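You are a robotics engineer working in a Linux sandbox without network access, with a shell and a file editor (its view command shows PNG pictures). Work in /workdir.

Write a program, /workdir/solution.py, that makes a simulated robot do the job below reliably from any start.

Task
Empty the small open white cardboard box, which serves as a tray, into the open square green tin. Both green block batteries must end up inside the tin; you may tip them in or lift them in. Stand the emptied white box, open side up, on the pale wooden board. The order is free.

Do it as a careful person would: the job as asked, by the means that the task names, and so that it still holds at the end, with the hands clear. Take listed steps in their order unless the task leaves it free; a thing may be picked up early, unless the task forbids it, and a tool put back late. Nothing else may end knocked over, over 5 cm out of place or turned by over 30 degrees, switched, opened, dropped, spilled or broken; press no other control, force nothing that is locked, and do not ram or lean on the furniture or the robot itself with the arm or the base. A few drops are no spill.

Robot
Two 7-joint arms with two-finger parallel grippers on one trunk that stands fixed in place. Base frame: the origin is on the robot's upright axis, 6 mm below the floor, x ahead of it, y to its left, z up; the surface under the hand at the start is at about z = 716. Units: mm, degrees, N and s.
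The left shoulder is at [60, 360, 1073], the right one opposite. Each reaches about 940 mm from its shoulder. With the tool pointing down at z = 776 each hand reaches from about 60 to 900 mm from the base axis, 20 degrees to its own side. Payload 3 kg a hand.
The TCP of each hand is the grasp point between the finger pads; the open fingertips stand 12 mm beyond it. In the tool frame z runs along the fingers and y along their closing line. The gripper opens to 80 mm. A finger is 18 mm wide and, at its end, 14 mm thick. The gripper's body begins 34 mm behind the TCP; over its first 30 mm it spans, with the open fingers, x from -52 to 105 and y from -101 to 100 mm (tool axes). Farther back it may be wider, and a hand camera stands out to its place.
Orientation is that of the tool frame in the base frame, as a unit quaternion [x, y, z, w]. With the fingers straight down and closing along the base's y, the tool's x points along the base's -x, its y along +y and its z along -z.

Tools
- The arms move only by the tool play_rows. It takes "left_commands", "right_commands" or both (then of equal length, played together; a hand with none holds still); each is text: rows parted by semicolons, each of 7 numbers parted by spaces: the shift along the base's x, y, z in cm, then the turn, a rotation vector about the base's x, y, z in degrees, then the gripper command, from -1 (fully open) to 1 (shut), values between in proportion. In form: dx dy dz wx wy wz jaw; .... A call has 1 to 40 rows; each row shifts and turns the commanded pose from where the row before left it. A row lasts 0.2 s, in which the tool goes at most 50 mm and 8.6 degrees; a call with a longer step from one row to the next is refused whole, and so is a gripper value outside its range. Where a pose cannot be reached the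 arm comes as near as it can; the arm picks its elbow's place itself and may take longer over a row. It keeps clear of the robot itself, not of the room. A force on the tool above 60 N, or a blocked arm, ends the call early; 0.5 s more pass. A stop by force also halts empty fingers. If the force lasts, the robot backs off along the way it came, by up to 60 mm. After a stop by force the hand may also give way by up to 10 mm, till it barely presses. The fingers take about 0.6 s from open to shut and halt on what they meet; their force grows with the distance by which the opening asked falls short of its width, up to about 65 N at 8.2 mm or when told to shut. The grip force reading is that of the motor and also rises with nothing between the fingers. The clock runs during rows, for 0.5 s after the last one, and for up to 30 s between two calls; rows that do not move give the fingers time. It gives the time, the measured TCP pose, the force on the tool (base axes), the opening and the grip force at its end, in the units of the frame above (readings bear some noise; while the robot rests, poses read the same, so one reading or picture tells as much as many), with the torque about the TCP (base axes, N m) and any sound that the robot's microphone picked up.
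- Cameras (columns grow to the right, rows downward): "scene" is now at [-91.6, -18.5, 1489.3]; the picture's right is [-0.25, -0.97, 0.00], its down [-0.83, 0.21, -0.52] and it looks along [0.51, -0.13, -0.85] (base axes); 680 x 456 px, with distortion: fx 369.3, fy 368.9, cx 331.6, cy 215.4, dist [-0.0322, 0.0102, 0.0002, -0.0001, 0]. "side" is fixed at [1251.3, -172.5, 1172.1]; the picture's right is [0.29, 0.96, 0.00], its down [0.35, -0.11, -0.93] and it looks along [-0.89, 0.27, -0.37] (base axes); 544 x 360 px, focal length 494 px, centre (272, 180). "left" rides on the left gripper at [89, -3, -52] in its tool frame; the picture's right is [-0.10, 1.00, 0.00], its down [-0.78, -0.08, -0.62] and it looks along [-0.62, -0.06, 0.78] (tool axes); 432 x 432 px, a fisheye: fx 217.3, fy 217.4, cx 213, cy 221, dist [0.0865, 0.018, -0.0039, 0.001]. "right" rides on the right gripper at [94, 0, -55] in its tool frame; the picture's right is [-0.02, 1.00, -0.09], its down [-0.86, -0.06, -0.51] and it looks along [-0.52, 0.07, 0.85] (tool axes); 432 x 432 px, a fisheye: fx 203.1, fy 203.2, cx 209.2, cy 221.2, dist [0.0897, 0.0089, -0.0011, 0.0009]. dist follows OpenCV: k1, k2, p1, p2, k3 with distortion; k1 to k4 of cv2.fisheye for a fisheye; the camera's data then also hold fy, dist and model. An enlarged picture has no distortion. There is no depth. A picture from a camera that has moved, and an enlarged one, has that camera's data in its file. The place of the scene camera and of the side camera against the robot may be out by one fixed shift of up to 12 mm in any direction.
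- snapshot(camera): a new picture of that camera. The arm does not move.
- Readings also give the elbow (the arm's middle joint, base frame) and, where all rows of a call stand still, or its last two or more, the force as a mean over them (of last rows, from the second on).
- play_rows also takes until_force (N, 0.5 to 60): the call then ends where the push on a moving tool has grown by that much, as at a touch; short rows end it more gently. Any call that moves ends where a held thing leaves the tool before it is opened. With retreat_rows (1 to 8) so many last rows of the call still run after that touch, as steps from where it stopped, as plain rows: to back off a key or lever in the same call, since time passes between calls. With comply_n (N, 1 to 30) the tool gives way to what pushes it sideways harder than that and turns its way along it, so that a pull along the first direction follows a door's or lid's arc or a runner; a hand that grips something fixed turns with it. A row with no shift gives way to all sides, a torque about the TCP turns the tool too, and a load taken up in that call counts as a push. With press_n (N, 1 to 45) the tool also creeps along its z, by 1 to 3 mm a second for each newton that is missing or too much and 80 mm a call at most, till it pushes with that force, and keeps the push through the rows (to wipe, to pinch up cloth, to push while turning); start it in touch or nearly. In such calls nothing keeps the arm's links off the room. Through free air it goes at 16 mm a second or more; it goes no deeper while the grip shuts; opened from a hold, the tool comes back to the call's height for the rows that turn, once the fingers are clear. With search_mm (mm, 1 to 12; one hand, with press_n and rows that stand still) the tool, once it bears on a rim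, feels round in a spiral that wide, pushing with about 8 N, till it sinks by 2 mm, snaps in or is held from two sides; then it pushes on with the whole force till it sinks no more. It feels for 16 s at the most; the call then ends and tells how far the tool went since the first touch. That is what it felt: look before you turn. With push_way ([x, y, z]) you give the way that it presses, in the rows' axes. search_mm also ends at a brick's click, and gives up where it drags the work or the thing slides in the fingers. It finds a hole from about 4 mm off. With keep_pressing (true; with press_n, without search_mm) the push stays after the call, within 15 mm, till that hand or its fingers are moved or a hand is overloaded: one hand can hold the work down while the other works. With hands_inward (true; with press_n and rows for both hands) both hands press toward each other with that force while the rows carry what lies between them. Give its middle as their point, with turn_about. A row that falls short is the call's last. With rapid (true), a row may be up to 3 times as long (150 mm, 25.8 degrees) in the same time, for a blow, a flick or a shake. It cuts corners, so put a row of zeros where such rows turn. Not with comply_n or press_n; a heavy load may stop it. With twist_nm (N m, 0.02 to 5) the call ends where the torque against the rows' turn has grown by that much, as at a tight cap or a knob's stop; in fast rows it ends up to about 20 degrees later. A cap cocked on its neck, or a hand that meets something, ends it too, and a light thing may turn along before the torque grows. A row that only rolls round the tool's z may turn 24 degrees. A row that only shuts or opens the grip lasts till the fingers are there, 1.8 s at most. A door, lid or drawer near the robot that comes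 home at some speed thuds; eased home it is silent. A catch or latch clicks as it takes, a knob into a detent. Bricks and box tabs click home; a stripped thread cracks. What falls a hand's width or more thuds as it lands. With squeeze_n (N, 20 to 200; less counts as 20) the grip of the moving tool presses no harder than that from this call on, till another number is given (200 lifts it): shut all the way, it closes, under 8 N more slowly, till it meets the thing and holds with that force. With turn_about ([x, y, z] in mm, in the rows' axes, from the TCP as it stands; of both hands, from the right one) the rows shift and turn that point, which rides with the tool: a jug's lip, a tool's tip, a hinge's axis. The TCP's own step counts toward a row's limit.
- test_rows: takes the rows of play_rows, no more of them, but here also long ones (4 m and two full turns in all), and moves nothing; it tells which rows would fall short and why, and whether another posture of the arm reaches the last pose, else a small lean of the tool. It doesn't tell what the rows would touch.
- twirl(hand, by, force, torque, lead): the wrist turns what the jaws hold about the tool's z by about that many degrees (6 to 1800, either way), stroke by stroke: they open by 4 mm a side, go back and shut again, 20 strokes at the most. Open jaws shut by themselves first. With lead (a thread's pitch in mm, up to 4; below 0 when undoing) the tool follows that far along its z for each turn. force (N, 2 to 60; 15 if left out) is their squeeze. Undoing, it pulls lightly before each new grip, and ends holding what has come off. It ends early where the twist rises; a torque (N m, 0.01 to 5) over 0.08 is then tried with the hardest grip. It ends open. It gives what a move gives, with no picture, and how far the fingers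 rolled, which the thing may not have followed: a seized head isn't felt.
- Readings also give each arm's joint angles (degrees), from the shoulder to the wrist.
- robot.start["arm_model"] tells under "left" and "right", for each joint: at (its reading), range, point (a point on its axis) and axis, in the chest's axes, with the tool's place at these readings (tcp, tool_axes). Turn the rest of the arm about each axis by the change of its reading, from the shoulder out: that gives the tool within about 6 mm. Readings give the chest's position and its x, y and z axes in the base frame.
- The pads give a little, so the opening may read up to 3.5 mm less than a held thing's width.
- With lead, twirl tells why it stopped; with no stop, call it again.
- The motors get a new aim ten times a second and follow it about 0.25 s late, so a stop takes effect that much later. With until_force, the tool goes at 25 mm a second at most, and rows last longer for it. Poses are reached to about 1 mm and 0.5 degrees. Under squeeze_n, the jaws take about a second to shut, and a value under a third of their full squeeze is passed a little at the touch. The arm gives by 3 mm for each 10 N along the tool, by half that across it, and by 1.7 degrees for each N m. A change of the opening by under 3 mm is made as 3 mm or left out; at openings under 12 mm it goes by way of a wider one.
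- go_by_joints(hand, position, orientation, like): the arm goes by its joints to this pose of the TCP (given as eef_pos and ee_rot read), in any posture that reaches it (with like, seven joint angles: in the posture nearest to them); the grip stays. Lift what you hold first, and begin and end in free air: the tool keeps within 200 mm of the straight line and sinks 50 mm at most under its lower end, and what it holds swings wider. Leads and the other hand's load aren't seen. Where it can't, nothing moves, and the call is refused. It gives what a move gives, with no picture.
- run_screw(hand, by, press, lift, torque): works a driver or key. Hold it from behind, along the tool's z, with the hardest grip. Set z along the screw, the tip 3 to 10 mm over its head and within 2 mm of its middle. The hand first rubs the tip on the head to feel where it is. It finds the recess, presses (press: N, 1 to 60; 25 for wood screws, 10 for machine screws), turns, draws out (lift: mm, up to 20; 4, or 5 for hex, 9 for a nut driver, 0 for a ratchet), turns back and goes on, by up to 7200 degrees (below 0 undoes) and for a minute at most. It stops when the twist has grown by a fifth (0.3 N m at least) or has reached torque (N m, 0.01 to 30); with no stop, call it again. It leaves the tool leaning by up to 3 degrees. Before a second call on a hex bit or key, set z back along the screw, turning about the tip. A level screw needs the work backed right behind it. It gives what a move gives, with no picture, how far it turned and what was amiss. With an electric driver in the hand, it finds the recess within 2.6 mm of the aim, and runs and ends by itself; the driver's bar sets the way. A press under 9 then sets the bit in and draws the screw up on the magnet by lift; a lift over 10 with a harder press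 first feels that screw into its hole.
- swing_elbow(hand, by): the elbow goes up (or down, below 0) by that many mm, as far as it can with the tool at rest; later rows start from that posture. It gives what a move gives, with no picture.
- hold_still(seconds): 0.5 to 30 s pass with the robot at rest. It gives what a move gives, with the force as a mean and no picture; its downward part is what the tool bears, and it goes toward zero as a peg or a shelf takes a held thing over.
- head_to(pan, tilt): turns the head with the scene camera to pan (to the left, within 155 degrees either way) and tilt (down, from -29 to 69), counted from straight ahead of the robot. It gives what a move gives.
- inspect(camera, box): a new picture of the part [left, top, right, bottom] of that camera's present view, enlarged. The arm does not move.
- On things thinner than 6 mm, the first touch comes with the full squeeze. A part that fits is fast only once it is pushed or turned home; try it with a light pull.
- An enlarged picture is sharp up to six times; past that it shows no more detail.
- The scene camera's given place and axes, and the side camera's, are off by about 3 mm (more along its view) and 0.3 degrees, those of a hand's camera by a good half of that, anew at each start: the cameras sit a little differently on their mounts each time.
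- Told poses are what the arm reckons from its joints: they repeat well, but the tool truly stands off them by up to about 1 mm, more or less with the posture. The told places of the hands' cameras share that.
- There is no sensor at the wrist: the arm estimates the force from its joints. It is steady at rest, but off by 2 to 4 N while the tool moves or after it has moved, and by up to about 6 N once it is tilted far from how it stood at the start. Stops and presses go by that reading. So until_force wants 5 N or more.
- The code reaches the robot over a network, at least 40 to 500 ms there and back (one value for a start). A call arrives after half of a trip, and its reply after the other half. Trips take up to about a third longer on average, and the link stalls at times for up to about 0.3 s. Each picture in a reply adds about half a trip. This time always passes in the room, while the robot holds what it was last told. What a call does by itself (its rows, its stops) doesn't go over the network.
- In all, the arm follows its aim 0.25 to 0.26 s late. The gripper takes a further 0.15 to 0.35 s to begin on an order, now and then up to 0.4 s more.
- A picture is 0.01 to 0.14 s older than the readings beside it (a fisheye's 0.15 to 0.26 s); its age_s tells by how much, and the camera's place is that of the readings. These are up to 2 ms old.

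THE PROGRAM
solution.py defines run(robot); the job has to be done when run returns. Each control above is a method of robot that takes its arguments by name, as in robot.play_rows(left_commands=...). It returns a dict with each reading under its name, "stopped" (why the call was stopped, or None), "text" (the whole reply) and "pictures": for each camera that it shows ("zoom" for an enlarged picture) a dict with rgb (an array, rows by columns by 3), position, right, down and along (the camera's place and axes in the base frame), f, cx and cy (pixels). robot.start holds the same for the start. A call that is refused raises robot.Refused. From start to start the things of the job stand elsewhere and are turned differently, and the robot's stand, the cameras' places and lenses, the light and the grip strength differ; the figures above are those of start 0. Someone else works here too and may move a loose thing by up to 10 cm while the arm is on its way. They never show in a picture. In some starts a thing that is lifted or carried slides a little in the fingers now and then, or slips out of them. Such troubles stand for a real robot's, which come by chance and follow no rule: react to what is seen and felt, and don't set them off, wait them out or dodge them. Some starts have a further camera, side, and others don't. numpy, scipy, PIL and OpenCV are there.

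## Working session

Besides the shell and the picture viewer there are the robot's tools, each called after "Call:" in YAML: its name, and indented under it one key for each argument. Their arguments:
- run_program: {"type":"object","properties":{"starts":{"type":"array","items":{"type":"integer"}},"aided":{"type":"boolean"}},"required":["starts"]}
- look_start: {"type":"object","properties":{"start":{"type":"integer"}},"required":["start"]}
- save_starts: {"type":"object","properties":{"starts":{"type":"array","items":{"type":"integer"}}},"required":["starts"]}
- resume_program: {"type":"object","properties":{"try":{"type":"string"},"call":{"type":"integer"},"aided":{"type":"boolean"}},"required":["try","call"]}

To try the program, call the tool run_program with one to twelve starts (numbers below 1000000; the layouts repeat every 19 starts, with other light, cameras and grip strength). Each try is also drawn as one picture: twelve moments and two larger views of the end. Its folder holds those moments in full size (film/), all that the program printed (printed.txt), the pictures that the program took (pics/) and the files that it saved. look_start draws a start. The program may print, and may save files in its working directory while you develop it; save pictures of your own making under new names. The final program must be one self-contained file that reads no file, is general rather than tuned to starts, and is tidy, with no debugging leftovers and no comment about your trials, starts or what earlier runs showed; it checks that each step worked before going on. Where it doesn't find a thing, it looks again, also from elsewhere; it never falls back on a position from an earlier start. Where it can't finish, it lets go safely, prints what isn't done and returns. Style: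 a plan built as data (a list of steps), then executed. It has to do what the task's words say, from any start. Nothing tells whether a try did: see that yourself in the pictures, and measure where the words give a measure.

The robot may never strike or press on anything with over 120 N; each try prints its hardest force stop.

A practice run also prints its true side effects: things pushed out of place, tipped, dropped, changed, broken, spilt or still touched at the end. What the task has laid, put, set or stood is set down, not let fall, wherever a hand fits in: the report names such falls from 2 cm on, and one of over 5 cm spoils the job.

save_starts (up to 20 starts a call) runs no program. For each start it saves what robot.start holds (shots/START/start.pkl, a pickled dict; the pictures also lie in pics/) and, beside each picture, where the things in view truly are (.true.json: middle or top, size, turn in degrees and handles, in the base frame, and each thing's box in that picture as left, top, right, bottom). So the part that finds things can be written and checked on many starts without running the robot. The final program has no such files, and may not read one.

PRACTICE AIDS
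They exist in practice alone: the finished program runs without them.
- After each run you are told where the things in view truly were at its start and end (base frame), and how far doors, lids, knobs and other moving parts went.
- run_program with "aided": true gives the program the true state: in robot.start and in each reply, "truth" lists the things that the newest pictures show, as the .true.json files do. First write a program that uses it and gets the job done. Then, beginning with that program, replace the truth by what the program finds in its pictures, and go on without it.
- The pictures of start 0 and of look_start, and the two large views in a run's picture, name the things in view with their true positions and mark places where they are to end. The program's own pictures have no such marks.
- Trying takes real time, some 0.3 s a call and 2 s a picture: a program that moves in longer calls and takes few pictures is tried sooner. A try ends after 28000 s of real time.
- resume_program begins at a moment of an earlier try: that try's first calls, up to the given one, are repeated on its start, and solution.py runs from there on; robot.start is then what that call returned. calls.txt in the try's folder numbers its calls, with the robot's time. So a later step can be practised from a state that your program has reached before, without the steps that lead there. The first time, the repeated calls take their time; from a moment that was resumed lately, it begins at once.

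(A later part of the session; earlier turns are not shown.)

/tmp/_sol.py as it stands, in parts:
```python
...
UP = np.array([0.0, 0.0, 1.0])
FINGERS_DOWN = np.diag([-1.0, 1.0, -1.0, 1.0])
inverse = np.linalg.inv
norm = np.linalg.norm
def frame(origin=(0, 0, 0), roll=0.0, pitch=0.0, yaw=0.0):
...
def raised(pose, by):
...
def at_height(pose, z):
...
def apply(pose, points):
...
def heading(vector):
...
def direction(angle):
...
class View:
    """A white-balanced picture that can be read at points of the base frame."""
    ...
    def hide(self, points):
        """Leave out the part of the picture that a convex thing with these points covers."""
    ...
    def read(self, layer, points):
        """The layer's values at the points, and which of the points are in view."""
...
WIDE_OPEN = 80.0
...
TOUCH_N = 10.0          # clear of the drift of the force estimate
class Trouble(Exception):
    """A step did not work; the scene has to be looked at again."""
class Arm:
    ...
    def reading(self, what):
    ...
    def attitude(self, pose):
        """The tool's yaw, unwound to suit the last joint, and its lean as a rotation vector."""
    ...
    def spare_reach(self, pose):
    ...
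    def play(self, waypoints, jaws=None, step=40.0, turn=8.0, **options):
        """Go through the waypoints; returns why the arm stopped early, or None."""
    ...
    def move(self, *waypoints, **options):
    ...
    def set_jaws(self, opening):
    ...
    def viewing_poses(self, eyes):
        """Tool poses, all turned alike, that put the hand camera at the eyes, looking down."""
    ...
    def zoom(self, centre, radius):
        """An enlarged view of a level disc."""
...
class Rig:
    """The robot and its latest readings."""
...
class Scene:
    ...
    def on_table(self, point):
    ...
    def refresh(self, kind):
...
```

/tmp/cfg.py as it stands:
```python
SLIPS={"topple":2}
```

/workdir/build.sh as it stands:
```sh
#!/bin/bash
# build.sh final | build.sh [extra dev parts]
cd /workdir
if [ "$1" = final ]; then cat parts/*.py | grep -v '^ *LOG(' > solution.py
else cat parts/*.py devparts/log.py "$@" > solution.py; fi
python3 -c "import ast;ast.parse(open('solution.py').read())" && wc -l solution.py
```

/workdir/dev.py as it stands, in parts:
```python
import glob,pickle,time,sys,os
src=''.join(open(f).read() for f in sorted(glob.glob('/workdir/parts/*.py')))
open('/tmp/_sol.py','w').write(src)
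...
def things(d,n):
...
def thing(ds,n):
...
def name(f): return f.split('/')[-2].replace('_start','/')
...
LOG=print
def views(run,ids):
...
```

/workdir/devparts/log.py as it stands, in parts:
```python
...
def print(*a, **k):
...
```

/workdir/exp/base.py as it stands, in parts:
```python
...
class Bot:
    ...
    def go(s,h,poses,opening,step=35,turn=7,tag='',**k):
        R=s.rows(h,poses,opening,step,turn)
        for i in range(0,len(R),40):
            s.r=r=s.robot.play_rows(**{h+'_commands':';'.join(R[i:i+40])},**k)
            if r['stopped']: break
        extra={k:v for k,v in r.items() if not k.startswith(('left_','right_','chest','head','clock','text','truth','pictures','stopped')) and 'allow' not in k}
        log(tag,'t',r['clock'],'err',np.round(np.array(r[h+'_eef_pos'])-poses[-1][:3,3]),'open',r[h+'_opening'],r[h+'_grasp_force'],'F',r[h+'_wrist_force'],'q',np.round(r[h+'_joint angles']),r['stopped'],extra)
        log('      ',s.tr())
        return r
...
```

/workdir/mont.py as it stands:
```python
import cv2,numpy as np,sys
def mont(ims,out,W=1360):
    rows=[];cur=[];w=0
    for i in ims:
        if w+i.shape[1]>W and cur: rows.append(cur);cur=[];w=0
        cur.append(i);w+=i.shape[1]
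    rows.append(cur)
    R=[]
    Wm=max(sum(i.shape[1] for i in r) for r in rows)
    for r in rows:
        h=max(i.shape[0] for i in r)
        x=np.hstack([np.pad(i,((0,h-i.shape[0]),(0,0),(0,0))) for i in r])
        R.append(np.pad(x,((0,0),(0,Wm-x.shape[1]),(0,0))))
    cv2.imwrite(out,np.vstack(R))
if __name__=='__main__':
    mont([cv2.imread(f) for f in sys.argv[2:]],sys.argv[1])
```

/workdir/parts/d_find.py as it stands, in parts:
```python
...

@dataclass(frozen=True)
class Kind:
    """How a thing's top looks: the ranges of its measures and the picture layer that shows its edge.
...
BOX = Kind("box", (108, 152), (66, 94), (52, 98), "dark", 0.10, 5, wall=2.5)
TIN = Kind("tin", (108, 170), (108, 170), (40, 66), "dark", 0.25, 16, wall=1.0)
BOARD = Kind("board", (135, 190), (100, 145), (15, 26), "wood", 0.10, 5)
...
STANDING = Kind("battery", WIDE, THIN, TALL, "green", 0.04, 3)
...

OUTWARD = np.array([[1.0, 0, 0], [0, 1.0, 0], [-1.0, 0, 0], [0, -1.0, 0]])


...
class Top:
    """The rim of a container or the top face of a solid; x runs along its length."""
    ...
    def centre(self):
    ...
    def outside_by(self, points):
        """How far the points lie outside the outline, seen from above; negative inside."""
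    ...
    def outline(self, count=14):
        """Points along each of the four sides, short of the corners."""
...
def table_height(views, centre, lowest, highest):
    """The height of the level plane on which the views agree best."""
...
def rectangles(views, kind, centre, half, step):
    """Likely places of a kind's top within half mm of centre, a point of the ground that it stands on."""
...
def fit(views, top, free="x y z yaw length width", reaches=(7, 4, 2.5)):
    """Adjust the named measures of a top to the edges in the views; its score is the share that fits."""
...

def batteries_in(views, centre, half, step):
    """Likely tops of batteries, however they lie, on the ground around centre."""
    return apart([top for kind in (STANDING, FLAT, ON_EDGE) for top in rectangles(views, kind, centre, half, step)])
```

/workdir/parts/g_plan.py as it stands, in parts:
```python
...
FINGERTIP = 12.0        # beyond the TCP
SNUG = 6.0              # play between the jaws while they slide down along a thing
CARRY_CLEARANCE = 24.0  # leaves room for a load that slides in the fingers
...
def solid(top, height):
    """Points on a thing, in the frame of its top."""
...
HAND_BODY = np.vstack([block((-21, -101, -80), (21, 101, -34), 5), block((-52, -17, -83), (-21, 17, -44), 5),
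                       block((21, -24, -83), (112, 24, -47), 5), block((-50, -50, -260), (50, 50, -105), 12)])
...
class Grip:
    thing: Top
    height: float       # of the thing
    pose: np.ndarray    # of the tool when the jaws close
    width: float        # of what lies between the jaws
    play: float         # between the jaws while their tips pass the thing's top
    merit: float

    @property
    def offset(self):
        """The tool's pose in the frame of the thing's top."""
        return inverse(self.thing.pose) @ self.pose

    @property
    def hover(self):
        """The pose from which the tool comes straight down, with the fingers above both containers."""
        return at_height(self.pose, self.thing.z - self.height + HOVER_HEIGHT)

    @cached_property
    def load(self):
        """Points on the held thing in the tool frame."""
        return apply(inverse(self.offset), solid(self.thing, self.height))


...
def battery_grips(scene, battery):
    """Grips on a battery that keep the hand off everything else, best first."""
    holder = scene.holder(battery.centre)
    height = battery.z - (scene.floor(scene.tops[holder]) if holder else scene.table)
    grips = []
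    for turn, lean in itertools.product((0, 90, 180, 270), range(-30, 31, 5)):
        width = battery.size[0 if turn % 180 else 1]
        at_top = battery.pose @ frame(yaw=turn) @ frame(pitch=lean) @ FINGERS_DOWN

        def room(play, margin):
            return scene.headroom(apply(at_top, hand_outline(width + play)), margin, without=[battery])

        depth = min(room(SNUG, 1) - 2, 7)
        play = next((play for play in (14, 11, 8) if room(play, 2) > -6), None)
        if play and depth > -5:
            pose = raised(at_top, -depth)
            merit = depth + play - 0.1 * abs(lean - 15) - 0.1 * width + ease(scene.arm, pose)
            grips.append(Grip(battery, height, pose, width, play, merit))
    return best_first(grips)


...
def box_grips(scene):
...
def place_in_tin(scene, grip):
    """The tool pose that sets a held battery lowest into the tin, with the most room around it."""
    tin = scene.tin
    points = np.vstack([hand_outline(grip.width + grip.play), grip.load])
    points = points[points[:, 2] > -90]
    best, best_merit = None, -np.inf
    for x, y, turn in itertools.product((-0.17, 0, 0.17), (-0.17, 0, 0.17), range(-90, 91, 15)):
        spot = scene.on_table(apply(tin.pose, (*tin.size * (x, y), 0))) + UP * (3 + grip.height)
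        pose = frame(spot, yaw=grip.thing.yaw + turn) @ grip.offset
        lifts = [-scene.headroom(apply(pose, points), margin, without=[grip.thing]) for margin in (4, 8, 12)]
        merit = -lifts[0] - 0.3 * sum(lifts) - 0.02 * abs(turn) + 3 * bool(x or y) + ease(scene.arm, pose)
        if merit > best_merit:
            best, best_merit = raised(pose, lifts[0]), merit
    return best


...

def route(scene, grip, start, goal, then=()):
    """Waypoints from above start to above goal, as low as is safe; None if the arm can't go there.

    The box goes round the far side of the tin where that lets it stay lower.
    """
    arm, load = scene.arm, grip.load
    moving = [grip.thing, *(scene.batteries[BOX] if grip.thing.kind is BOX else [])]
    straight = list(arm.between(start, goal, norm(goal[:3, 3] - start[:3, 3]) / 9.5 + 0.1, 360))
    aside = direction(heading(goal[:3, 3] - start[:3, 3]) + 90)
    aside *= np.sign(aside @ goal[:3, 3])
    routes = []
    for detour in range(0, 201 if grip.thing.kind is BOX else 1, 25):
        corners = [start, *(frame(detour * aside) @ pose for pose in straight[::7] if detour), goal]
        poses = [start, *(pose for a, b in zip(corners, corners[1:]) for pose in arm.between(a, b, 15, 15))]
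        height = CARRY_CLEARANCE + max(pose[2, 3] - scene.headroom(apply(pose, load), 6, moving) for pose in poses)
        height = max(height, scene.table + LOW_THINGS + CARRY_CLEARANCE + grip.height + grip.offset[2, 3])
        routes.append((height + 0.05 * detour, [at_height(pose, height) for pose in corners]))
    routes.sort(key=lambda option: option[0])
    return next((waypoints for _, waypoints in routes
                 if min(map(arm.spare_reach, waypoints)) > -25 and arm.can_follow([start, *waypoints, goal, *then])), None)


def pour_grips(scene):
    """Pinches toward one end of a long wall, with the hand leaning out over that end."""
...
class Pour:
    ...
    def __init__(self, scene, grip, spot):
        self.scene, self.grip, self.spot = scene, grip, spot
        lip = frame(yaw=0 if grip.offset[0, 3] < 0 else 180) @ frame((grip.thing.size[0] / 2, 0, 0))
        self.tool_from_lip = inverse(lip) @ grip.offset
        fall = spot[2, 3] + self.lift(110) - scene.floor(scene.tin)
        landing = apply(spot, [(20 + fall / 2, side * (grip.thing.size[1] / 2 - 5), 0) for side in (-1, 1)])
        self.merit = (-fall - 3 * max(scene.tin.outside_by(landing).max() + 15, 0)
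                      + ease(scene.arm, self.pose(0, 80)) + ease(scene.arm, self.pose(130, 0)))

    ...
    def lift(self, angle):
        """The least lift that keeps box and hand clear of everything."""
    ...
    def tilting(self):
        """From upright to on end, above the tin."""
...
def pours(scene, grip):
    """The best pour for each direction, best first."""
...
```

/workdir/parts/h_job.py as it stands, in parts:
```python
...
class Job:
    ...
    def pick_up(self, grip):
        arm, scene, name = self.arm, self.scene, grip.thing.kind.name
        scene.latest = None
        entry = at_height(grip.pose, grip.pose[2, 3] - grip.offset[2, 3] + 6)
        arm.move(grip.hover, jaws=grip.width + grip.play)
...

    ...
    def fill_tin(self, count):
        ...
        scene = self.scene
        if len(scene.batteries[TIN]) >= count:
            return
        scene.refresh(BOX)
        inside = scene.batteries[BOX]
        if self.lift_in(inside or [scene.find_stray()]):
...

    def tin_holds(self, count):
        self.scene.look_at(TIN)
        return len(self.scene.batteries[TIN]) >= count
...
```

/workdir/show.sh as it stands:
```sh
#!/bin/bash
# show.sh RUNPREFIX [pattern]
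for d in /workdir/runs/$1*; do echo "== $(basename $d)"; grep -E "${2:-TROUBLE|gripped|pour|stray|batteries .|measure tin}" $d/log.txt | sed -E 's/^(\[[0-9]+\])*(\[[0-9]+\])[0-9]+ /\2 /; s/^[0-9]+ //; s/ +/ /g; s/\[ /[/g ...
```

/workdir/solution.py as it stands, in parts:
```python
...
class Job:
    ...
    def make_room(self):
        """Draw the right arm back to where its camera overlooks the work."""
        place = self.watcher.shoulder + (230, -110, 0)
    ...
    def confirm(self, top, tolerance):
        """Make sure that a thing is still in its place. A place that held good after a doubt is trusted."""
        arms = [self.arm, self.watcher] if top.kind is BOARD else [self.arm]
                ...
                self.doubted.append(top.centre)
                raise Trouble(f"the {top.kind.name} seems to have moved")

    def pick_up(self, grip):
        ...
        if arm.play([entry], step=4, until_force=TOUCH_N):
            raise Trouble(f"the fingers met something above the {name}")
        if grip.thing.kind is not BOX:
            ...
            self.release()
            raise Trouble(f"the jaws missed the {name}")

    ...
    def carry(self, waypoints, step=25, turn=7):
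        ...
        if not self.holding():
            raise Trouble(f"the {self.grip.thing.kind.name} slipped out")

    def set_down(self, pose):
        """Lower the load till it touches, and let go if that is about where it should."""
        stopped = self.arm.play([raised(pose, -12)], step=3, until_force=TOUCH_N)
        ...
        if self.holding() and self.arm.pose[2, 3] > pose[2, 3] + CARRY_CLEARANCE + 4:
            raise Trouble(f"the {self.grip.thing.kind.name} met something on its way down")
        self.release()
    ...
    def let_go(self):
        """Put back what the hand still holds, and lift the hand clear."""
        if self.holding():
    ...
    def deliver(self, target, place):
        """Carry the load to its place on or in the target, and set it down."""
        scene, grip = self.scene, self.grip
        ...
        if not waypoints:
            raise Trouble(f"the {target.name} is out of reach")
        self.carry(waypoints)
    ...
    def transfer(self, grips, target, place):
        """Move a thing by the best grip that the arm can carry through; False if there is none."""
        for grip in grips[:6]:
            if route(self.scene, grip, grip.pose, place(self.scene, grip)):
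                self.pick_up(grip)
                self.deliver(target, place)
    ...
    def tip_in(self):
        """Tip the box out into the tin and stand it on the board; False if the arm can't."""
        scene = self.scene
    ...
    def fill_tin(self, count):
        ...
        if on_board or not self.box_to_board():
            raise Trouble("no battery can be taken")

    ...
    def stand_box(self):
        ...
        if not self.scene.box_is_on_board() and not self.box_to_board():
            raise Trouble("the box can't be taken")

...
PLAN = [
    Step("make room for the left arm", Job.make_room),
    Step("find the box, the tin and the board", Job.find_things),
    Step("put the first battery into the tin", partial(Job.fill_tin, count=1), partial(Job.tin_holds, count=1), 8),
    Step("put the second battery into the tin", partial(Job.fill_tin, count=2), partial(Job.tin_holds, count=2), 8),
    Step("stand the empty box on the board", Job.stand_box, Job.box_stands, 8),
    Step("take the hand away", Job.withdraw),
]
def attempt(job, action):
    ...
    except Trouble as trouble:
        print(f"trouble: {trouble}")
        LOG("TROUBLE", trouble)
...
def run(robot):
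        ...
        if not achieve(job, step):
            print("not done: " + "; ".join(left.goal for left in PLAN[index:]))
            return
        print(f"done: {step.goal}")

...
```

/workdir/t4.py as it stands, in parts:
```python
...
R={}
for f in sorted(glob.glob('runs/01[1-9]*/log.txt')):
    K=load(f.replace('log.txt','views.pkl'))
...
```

```bash
cd /workdir && ./show.sh 013 'pour|measure board' 110 | head -40; for d in runs/013*; do grep -A1 'measure tin' $d/log.txt | tail -1 | cut -c1-200; done; python3 - <<'EOF'
import glob,cv2,pickle,re
from mont import mont
ims=[]
for d in sorted(glob.glob('runs/013*')):
    K=pickle.load(open(d+'/views.pkl','rb')); L=open(d+'/log.txt').read()
    i=int(re.findall(r'\[(\d+)\]\d+ measure tin',L)[-1])
    ims+=[cv2.resize(K[j][0]['rgb'][...,::-1],(226,226),interpolation=cv2.INTER_AREA) for j in(i-1,i,i+4)]
mont(ims,'/tmp/m.png')
EOF
```

```text
== 013_start1
[6] measure board 0.84 <board [404 -206 827] y58 [170 128] 0.93> 0.11
pour -137.10 [14. -3.3 0. ] -45.62 -10.69
[39] measure board 0.35 <board [404 -207 830] y58 [168 127] 0.45> 0.71
[46] measure board 0.25 <board [405 -206 825] y58 [171 128] 0.44> 1.13
[49] measure board 0.40 <board [404 -206 828] y58 [170 127] 0.50> 0.85
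[56] measure board 0.22 <board [404 -206 828] y58 [171 127] 0.38> 1.77
[59] measure board 0.36 <board [405 -206 826] y58 [171 128] 0.44> 0.47
[66] measure board 0.34 <board [405 -206 829] y58 [169 127] 0.44> 0.82
[69] measure board 0.35 <board [405 -206 827] y58 [171 127] 0.44> 0.58
[86] measure board 0.45 <board [404 -206 826] y58 [171 128] 0.57> 0.76
== 013_start3
[6] measure board 0.83 <board [482 -161 820] y48 [167 125] 0.94> 0.24
pour -135.28 [14.1 -2.9 0. ] -45.21 -10.46
[55] measure board 0.33 <board [483 -161 821] y47 [166 125] 0.44> 1.69
[62] measure board 0.33 <board [483 -161 820] y47 [167 125] 0.44> 0.64
[65] measure board 0.36 <board [483 -161 821] y47 [166 125] 0.45> 0.17
[72] measure board 0.35 <board [482 -161 823] y47 [165 125] 0.44> 0.61
[75] measure board 0.33 <board [482 -161 821] y47 [166 125] 0.44> 0.36
[82] measure board 0.37 <board [482 -162 822] y47 [165 125] 0.49> 1.44
[85] measure board 0.33 <board [482 -162 821] y47 [167 125] 0.50> 0.68
[92] measure board 0.35 <board [483 -161 821] y47 [166 125] 0.45> 0.18
[95] measure board 0.35 <board [482 -161 821] y47 [166 124] 0.44> 0.42
[102] measure board 0.35 <board [482 -162 821] y47 [166 125] 0.45> 0.21
[105] measure board 0.35 <board [482 -161 821] y47 [166 125] 0.44> 0.62
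[112] measure board 0.22 <board [482 -162 820] y47 [167 126] 0.45> 0.62
[115] measure board 0.34 <board [482 -162 820] y47 [166 125] 0.43> 0.48
[122] measure board 0.33 <board [482 -162 821] y47 [166 125] 0.44> 0.25
[125] measure board 0.34 <board [482 -162 820] y47 [167 125] 0.43> 0.70
[132] measure board 0.35 <board [482 -161 821] y47 [166 125] 0.44> 0.82
== 013_start5
[6] measure board 0.91 <board [515 -198 828] y66 [173 130] 0.95> 0.22
pour -123.92 [-5.5 13.3 0. ] -48.03 -10.66
[39] measure board 0.37 <board [515 -198 827] y66 [173 129] 0.45> 0.31
[46] measure board 0.33 <board [515 -198 827] y66 [173 129] 0.50> 0.37
[49] measure board 0.26 <board [515 -198 828] y66 [173 129] 0.45> 0.71
[56] measure board 0.27 <board [504 -207 802] y66 [192 140] 0.63> 7.20
[59] measure board 0.26 <board [512 -200 817] y66 [182 133] 0.65> 6.85
[65] measure board 0.24 <board [528 -184 860] y66 [158 116] 0.65> 6.60
[72] measure board 0.23 <board [515 -198 828] y66 [173 129] 0.40> 0.74
16 batteries 0.72<S [581 -14 859] y36 t0 [29 19] 0.68> 0.63<F [548  18 830] y164 t0 [37 27] 0.61> 0.36<F [565   8 828] y70 t0 [38 21] 0.43> 0.33<E [567 -30 835] y33 t0 [54 21] 0.30>
23 batteries 0.83<F [643  63 823] y125 t0 [46 27] 0.78> 0.77<S [630 111 851] y39 t0 [29 19] 0.76>
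17 batteries 0.78<F [510   2 828] y120 t0 [48 29] 0.69> 0.71<S [554 -31 859] y66 t0 [20 19] 0.72>
16 batteries 0.80<F [ 528 -125  828] y128 t0 [48 29] 0.76> 0.78<S [517 -78 859] y34 t0 [29 19] 0.78> 0.35<E [516 -99 834] y91 t0 [55 22] 0.37>
```

View /tmp/m.png

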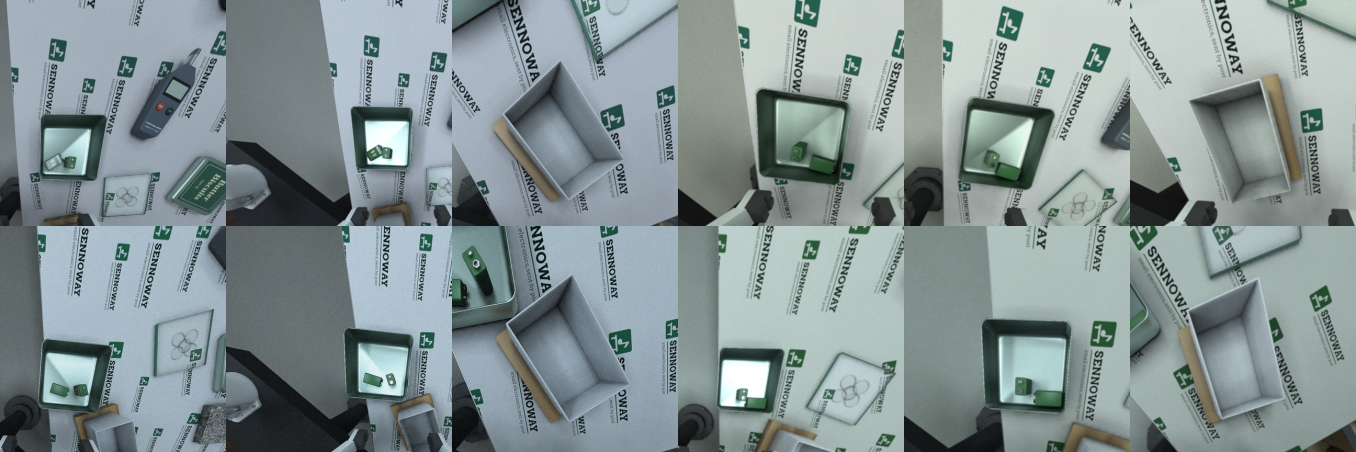

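```bash
cd /workdir && cp -r parts backup/parts_v2 && cat > parts/f_scene.py <<'EOF'

# ---------------------------------------------------------------- what is where

WORK_AREA = np.array([630.0, 0.0, 0.0])     # the middle of what the hands reach ahead of the robot


class Scene:
    """What has been seen of the things, and the looking that keeps it up to date."""

    def __init__(self, arm):
        self.arm = arm
        self.survey_z = (arm.rig.left.pose[2, 3] + arm.rig.right.pose[2, 3]) / 2 + 70
        self.table = None
        self.box_height = None
        self.tops = {}
        self.batteries = {BOX: [], TIN: [], TABLE: []}
        self.just_measured = None
        self.surveys = self.looks = 0

    box = property(lambda self: self.tops[BOX])
    tin = property(lambda self: self.tops[TIN])
    board = property(lambda self: self.tops[BOARD])

    def holder(self, point):
        """The kind of container that a point lies in, or TABLE."""
        return next((kind for kind in (BOX, TIN) if kind in self.tops and self.tops[kind].outside_by(point) < 0), TABLE)

    def floor(self, holder):
        return FLOOR * (holder is not TABLE) + (self.box.z - self.box_height if holder is BOX else self.table)

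    def on_floor(self, point, holder=TABLE):
        return np.array([point[0], point[1], self.floor(holder)])

    def box_is_on_board(self):
        box, board = self.box, self.board
        LOG("onboard", board.outside_by(box.outline()).max(), box.z - self.box_height - board.z)
        return bool(box.tilt < 4 and board.outside_by(box.outline()).max() < 5
                    and abs(box.z - self.box_height - board.z) < 10)

    def headroom(self, points, margin, without=()):
        """How far the points can sink till one meets the table or a known thing, widened by margin."""
        ground = np.full(len(points), self.table)
        for top in itertools.chain(self.tops.values(), *self.batteries.values()):
            if top not in without:
                outside = top.outside_by(points)
                height = top.z - (points[:, :2] - top.centre[:2]) @ top.pose[:2, 2] / top.pose[2, 2]
                if top.kind.hollow:
                    height = np.where(outside < -top.kind.wall - margin, self.floor(top.kind), height)
                ground = np.where(outside < margin, np.maximum(ground, height), ground)
        return (points[:, 2] - ground).min()

    def views_from(self, eyes, take):
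        views = []
        for pose in self.arm.viewing_poses(eyes):
            stopped = self.arm.play([pose, pose], jaws=WIDE_OPEN)
            if stopped:
                raise Trouble(stopped)
            views.append(take())
        return views

    def survey(self):
        """Wide views of the table, from other places each time."""
        turn, radius = 40 * self.surveys, 210 if self.surveys % 2 else 170
        self.surveys += 1
        eyes = [WORK_AREA + UP * self.survey_z + radius * direction(turn + angle) * (0.9, 1.1, 0)
                for angle in (135, 45, -45, -135)]
        views = [view for eye in eyes for view in self.views_from([eye], self.arm.snapshot)]
        if self.table is None:
            self.table = table_height(views, WORK_AREA, self.survey_z - 560, self.survey_z - 240)
        return views

    def close_ups(self, centre, radius):
        """Three enlarged views from around above centre, from other places each time."""
        self.looks += 1
        middle = self.on_floor(centre) + UP * max(260, centre[2] - self.table + 200)
        eyes = [middle + 62 * direction(50 * self.looks + angle) for angle in (0, 120, 240)]
        return self.views_from(eyes, lambda: self.arm.zoom(centre, radius))

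    def with_walls(self, views, but=None):
        """The views, told which known walls may hide things."""
        for view in views:
            view.rims = [top for kind, top in self.tops.items() if kind.hollow and kind is not but]
        return views

    def candidates(self, views, kind, centre, half, step):
        """Likely places of a thing, best first. Parts of the tin can pass for the box, so they rank lower."""
        def rank(top):
            return top.score - 0.25 * (kind is BOX and self.tin.outside_by(top.centre) < 15)
        tops = rectangles(self.with_walls(views, but=kind), kind, self.on_floor(centre), half, step)
        return sorted(tops, key=rank, reverse=True)

    def find(self, *kinds):
        """Survey the table and measure the things of these kinds."""
        views = self.survey()
        for kind in kinds:
            if not any(map(self.measure, self.candidates(views, kind, WORK_AREA, 450, 3)[:3])):
                raise Trouble(f"the {kind.name} was not found")

    def look_at(self, kind):
        """Bring a thing's place up to date, and search for it if it has left that place."""
        if self.just_measured is not kind and not self.measure(self.tops[kind]):
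            self.find(kind)

    def measure(self, guess):
        """Measure a thing and note the batteries in it; False if it is not near the guess."""
        kind, radius = guess.kind, norm(guess.size) / 2 + 20
        views = self.close_ups(guess.centre, radius)
        tops = [self.fitted(views, rough) for rough in self.candidates(views, kind, guess.centre, radius + 20, 2)[:1]]
        LOG("measure", kind.name, *tops)
        if not (tops and self.plausible(tops[0])):
            return False
        top = self.tops[kind] = tops[0]
        self.just_measured = kind
        if kind is BOX and self.box_height is None:
            self.box_height = top.z - self.table
        if kind.hollow:
            self.note_batteries(views, kind, top.centre, radius)
        return True

    def fitted(self, views, rough):
        """A thing's size is measured once. Only the box can come to stand askew."""
        if rough.kind not in self.tops:
            return fit(views, rough)
        level = fit(views, replace(rough, size=self.tops[rough.kind].size), "x y z yaw", (10, 7, 4, 2.5))
        askew = fit(views, level, "x y z roll pitch yaw", (12, 9, 7, 4, 2.5))
        return askew if rough.kind is BOX and askew.tilt > 4 and askew.score > level.score else level

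    def plausible(self, top):
        measures = zip((*top.size, top.z - self.table), (top.kind.length, top.kind.width, top.kind.height))
        return top.score > 0.6 and all(low - 6 < value < high + 6 for value, (low, high) in measures)

    def note_batteries(self, views, holder, centre, half):
        """Find the batteries near centre one by one, each time leaving out what the last one covers."""
        found = self.batteries[holder] = []
        ground = self.on_floor(centre, holder)
        for _ in range(2):
            tops = battery_tops(self.with_walls(views), ground, half, 1.5)
            rough = next((top for top in tops if self.holder(top.centre) is holder), None)
            LOG("batteries", *["%.2f%s" % (top.score, fit(views, top, reaches=(3, 2))) for top in [rough] if top and top.score > 0.25])
            if rough is None or rough.score < 0.55:
                break
            found.append(fit(views, rough, reaches=(3, 2)))
            for view in views:
                view.hide(apply(found[-1].pose, solid(found[-1], found[-1].z - ground[2])))

    def find_strays(self):
        """Search the table around the box and the tin for a fallen battery."""
        views = self.with_walls(self.survey())
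        way = np.linspace(self.box.centre, self.tin.centre, 9)
        guesses = [top for top in battery_tops(views, self.on_floor(way[4]), 380, 2.5)
                   if self.holder(top.centre) is TABLE and norm((way - top.centre)[:, :2], axis=1).min() < 300]
        LOG("strays", *guesses[:4])
        for guess in guesses[:3]:
            self.note_batteries(self.close_ups(guess.centre, 70), TABLE, guess.centre, 60)
            if self.batteries[TABLE]:
                return self.batteries[TABLE]
        raise Trouble("a battery is missing")

EOF
python3 - <<'EOF'
import re
def sub(p,*pairs):
    s=open('/workdir/parts/'+p).read()
    for a,b in zip(pairs[::2],pairs[1::2]):
        assert a in s,(p,a); s=s.replace(a,b)
    open('/workdir/parts/'+p,'w').write(s)
open('/workdir/ed.py','w').write('''def sub(p,*pairs):
    s=open('/workdir/parts/'+p).read()
    for a,b in zip(pairs[::2],pairs[1::2]):
        if isinstance(a,tuple): i=s.index(a[0]); a=s[i:s.index(a[1],i+1)]
        assert a in s,(p,a); s=s.replace(a,b)
    open('/workdir/parts/'+p,'w').write(s)
''')
from ed import sub
sub('d_find.py','@dataclass\nclass Top','@dataclass(eq=False)\nclass Top','def batteries_in','def battery_tops','\nOUTWARD =','TABLE = None    # stands for the table where a battery\'s container is asked for\nFLOOR = 3.0     # the thickness of a container\'s floor\n\nOUTWARD =')
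sub('g_plan.py','''    holder = scene.holder(battery.centre)
    height = battery.z - (scene.floor(scene.tops[holder]) if holder else scene.table)
''','''    height = battery.z - scene.floor(scene.holder(battery.centre))
''','scene.on_table(apply(tin.pose, (*tin.size * (x, y), 0))) + UP * (3 + grip.height)','scene.on_floor(apply(tin.pose, (*tin.size * (x, y), 0)), TIN) + UP * grip.height','scene.floor(scene.tin)','scene.floor(TIN)')
sub('h_job.py','scene.refresh(','scene.look_at(','scene.latest = None','scene.just_measured = None',
'''        if len(scene.batteries[TIN]) >= count:
            return
''','''        if len(scene.batteries[TIN]) >= count:
            return
        scene.batteries[TABLE] = []
''')
EOF
cat > t5.py <<'EOF'
# replay logged close-ups: scores of successive batteries
from dev import *
import re
KK={'box':BOX,'tin':TIN}
for f in sorted(glob.glob('runs/'+sys.argv[1]+'*/log.txt')):
    K=load(f.replace('log.txt','views.pkl')); out=[]
    L=open(f).read(); table=int(re.search(r'<board \[ *\d+ +-?\d+ +(\d+)',L)[1])-20
    for m in re.finditer(r'\[(\d+)\]\d+ measure (box|tin) [\d. ]*<\w+ \[(.*?)\] y(\S+) t\d+ \[(.*?)\]',L):
        i=int(m[1]); V=[View(*K[j]) for j in(i-2,i-1,i)]; k=KK[m[2]]
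        top=Top(k,frame(np.array(m[3].split(),float),yaw=float(m[4])),np.array(m[5].split(),float))
        S=Scene.__new__(Scene); S.table=table; S.tops={k:top}; S.batteries={}; S.box_height=top.size[0]*.487
        got=[]; import dev; dev.LOG=lambda *a: got.append(a[1][:6].replace('<','') if len(a)>1 else '-')
        S.note_batteries(V,k,top.centre,norm(top.size)/2+20); out.append(m[2][0]+':'+','.join(got))
    print(name(f),' '.join(out),flush=True)
EOF
python3 t5.py '01[23]'
```

```text
012/21 t:- b:0.87S,0.85S t:- b:0.90S,0.89S t:- b:0.87S,0.85S t:- b:0.89S,0.89S t:0.77S,- b:0.88S,- t:0.83S,0.80S b:- b:-
012/24 t:0.28S b:0.91S,0.90S t:0.31S b:0.90S,- t:0.77S,0.32S b:- t:0.79S,0.25S b:- t:0.78S,0.25S b:- t:0.89E,0.78S b:- b:-
012/28 t:0.31S b:0.89S,0.88S t:0.70S,- b:0.86S,- t:0.74S,0.27S b:0.88S,- t:0.77S,0.25S b:0.85S,- t:0.81S,0.25S b:0.88S,- t:0.77S,0.27S b:0.88S,- t:0.69S,0.27S b:0.88S,- t:0.69S,0.26S b:0.86S,- t:0.74S,0.29S b:0.85S,- t:0.81S,0.76S b:- b:-
012/38 t:- b:0.91S,0.89S t:0.83S,- b:0.88S,- t:0.87S,0.85S b:- b:- b:-
012/7 t:0.28S b:0.93S,0.89S t:0.85S,0.28S b:0.92S,- t:0.86S,0.80S b:- b:-
013/1 t:- b:0.90S,0.86S t:0.71S,- b:0.87S,- t:0.68S,- b:0.90E,- t:0.72S,0.63F b:- b:-
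013/3 t:- b:0.89S,0.86S t:- b:0.87S,0.83S t:- b:0.87S,0.82S t:0.78S,0.25S b:0.80S,- t:0.77S,- b:0.80S,- t:0.83F,0.77S b:-
013/5 t:0.28S b:0.90S,0.90S t:0.74S,0.28S b:0.88S,- t:0.68S,- b:0.91F,- t:0.78F,0.70S b:- b:0.30S b:0.30S b:- b:-
013/9 t:- b:0.90S,0.89S t:0.83S,- b:0.87S,- t:0.81S,- b:0.89F,- t:0.81F,0.80S b:-
```

```bash
cd /workdir && cat > parts/h_job.py <<'EOF'

# ---------------------------------------------------------------- the job

class Job:
    """The left arm does the work; the right one only lends its camera."""

    def __init__(self, robot):
        rig = Rig(robot)
        self.arm, self.watcher = rig.left, rig.right
        self.home = self.arm.pose
        self.scene = Scene(self.arm)
        self.grip = None
        self.misses = 0
        self.doubted = []

    def holding(self):
        return self.grip is not None and self.arm.opening > 0.3 * self.grip.width

    def confirm(self, top, tolerance):
        """Make sure that a thing is still in its place. A place that held good after a doubt is trusted."""
        arms = [self.arm, self.watcher] if top.kind is BOARD else [self.arm]
        views = [arm.zoom(top.centre, norm(top.size) / 2 + 25) for arm in arms]
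        for view in views if self.grip else []:
            view.hide(apply(self.arm.pose, self.grip.load))
        for view in views[1:]:
            view.hide(apply(self.arm.pose, HAND_BODY))
        now = fit(views, top, "x y yaw")
        LOG("now", now, now.centre - top.centre)
        moved = now.score < 0.45 or norm(now.centre - top.centre) > tolerance
        if moved and all(norm(place - top.centre) > 10 for place in self.doubted):
            self.doubted.append(top.centre)
            raise Trouble(f"the {top.kind.name} seems to have moved")

    def pick_up(self, grip):
        arm, scene, name = self.arm, self.scene, grip.thing.kind.name
        scene.just_measured = None
        self.misses += 1
        arm.move(grip.hover, jaws=grip.width + grip.play)
        self.confirm(scene.box if scene.holder(grip.thing.centre) is BOX else grip.thing, 6)
        if arm.play([grip.entry], step=4, until_force=TOUCH_N):
            raise Trouble(f"the fingers met something above the {name}")
        if grip.thing.kind is not BOX:
            arm.set_jaws(grip.width + SNUG)
        if arm.play([grip.pose], step=2, until_force=TOUCH_N):
            LOG("touch", arm.pose[2, 3] - grip.pose[2, 3])
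            arm.play([raised(arm.pose, 1.5)])
        arm.set_jaws(0)
        self.grip = replace(grip, pose=arm.pose)
        LOG("gripped", arm.opening, grip.width, grip.play, grip.offset[:3, 3], *arm.attitude(grip.pose), arm.spare_reach(grip.pose))
        if not self.holding() or arm.opening > grip.width + 4:
            self.release()
            raise Trouble(f"the jaws missed the {name}")
        self.misses = 0

    def carry(self, waypoints, step=25, turn=7):
        self.arm.move(*waypoints, step=step, turn=turn)
        if not self.holding():
            raise Trouble(f"the {self.grip.thing.kind.name} slipped out")

    def set_down(self, pose):
        """Lower the load till it touches, and let go if that is about where it should."""
        self.arm.play([raised(pose, -12)], step=3, until_force=TOUCH_N)
        LOG("set", self.arm.pose[2, 3] - pose[2, 3], str(self.arm.rig.readings["stopped"])[30:60])
        if self.holding() and self.arm.pose[2, 3] > pose[2, 3] + CARRY_CLEARANCE + 4:
            raise Trouble(f"the {self.grip.thing.kind.name} met something on its way down")
        self.release()

    def release(self):
        self.grip = None
        self.arm.set_jaws(max(self.arm.opening + 11, 16))
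        self.rise()

    def rise(self):
        if self.scene.table is not None and self.arm.pose[2, 3] < self.scene.table + 135:
            self.arm.play([at_height(self.arm.pose, self.scene.table + 140)], step=20)

    def let_go(self):
        """Put back what the hand still holds, and lift the hand clear."""
        if self.holding():
            self.arm.play(route(self.scene, self.grip, self.arm.pose, self.grip.pose) or [], step=25)
            self.arm.play([at_height(self.arm.pose, self.grip.pose[2, 3] - 12)], step=3, until_force=TOUCH_N)
            self.release()
        self.grip = None
        self.rise()

    def deliver(self, target, place):
        """Carry the load to its place on or in the target, and set it down."""
        scene, grip = self.scene, self.grip
        goal = place(scene, grip)
        waypoints = route(scene, grip, self.arm.pose, goal)
        if not waypoints:
            raise Trouble(f"the {target.name} is out of reach")
        LOG("route", *[pose[:3, 3].round() for pose in waypoints])
        self.carry(waypoints)
        self.confirm(scene.tops[target], 10)
        self.set_down(goal)
        if grip.thing.kind is BOX:
            scene.tops[BOX] = replace(scene.box, pose=goal @ inverse(grip.offset))

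    def transfer(self, grips, target, place):
        """Move a thing by the best grip that the arm can carry through; False if there is none.

        After a miss, other grips get their turn.
        """
        skipped = 3 * max(self.misses - 1, 0)
        for grip in (grips[skipped:] + grips[:skipped])[:8]:
            if route(self.scene, grip, grip.pose, place(self.scene, grip), first=[grip.hover]):
                self.pick_up(grip)
                self.deliver(target, place)
                return True
        return False

    def lift_in(self, batteries):
        grips = best_first(grip for battery in batteries for grip in battery_grips(self.scene, battery))
        return self.transfer(grips, TIN, place_in_tin)

    def tip_in(self):
        """Tip the box out into the tin and stand it on the board; False if the arm can't."""
        scene = self.scene
        for pour in best_first(pour for grip in pour_grips(scene)[:4] for pour in pours(scene, grip)[:12]):
            grip = pour.grip
            waypoints = route(scene, grip, grip.pose, pour.tilting[0], first=[grip.hover], then=pour.emptying)
            if waypoints:
                LOG("pour", heading(pour.spot[:3, 0]), pour.spot[:3, 3] - scene.tin.centre, pour.merit, pour.lift(110))
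                self.pick_up(grip)
                self.carry(waypoints)
                self.carry(pour.tilting, turn=4)
                self.carry(pour.emptying, step=5, turn=1.2)
                self.carry(pour.tilting[::-1])
                self.deliver(BOARD, place_on_board)
                return True
        return False

    def box_to_board(self):
        return self.transfer(box_grips(self.scene), BOARD, place_on_board)

    def make_room(self):
        """Draw the right arm back to where its camera overlooks the work."""
        place = frame(self.watcher.shoulder + (230, -110, 0), yaw=45) @ frame(pitch=-20) @ FINGERS_DOWN
        self.watcher.move(at_height(place, self.scene.survey_z + 60))
        LOG("parked", self.watcher.reading("elbow"), self.watcher.reading("joint angles"), self.watcher.pose[:3, 3])

    def find_things(self):
        self.scene.find(BOARD, TIN, BOX)

    def fill_tin(self, count):
        """Lift a battery in. Tip in one that can't be gripped; move the box if it is too far or in the way."""
        scene = self.scene
        if len(scene.batteries[TIN]) >= count:
            return
        scene.look_at(BOX)
        inside = scene.batteries[BOX]
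        stubborn = bool(inside) and self.misses >= 3
        if not stubborn and self.lift_in(inside or scene.find_strays()):
            return
        on_board = scene.board.outside_by(scene.box.centre) < 0
        if inside and (on_board or stubborn or inside[0].kind is not STANDING) and self.tip_in():
            return
        if on_board or not self.box_to_board():
            raise Trouble("no battery can be taken")

    def tin_holds(self, count):
        self.scene.batteries[TABLE] = []
        self.scene.look_at(TIN)
        return len(self.scene.batteries[TIN]) >= count

    def stand_box(self):
        self.scene.look_at(BOX)
        if not self.scene.box_is_on_board() and not self.box_to_board():
            raise Trouble("the box can't be taken")

    def box_stands(self):
        self.scene.look_at(BOX)
        self.scene.look_at(BOARD)
        return self.scene.box_is_on_board() and not self.scene.batteries[BOX]

    def withdraw(self):
        self.arm.move(self.home)


# ---------------------------------------------------------------- the plan

@dataclass
class Step:
    goal: str
    act: Callable
    check: Callable = None      # without one, the step has worked if it met no trouble
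    tries: int = 3


PLAN = [
    Step("make room for the left arm", Job.make_room),
    Step("find the box, the tin and the board", Job.find_things),
    Step("put the first battery into the tin", partial(Job.fill_tin, count=1), partial(Job.tin_holds, count=1), 10),
    Step("put the second battery into the tin", partial(Job.fill_tin, count=2), partial(Job.tin_holds, count=2), 10),
    Step("stand the empty box on the board", Job.stand_box, Job.box_stands, 8),
    Step("take the hand away", Job.withdraw),
]


def attempt(job, action):
    """Whether the action succeeds. After trouble the hand is left empty and clear."""
    try:
        return action(job) is not False
    except Trouble as trouble:
        print(f"trouble: {trouble}")
        LOG("TROUBLE", trouble)
        job.let_go()
        return False


def achieve(job, step):
    for _ in range(step.tries):
        worked = attempt(job, step.act)
        if attempt(job, step.check) if step.check else worked:
            return True
    return False


def run(robot):
    job = Job(robot)
    for index, step in enumerate(PLAN):
        if not achieve(job, step):
            print("not done: " + "; ".join(left.goal for left in PLAN[index:]))
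            return
        print(f"done: {step.goal}")
EOF
python3 - <<'EOF'
from ed import sub
sub('g_plan.py','def route(scene, grip, start, goal, then=()):','def route(scene, grip, start, goal, first=(), then=()):','[start, *waypoints, goal, *then]','[*first, start, *waypoints, goal, *then]',
'''    @cached_property
    def load(self):''','''    @property
    def entry(self):
        """The pose in which the fingertips have just passed the thing's top."""
        return raised(self.pose, FINGERTIP / 2 - self.offset[2, 3])

    @cached_property
    def load(self):''')
sub('f_scene.py','rough.score < 0.55','rough.score < (0.58 if holder is TABLE else 0.45)')
EOF
echo 'SLIPS={"battery":3,"box":2}' > /tmp/cfg.py; ./build.sh devparts/slips.py /tmp/cfg.py
```

```text
1140 solution.py
```

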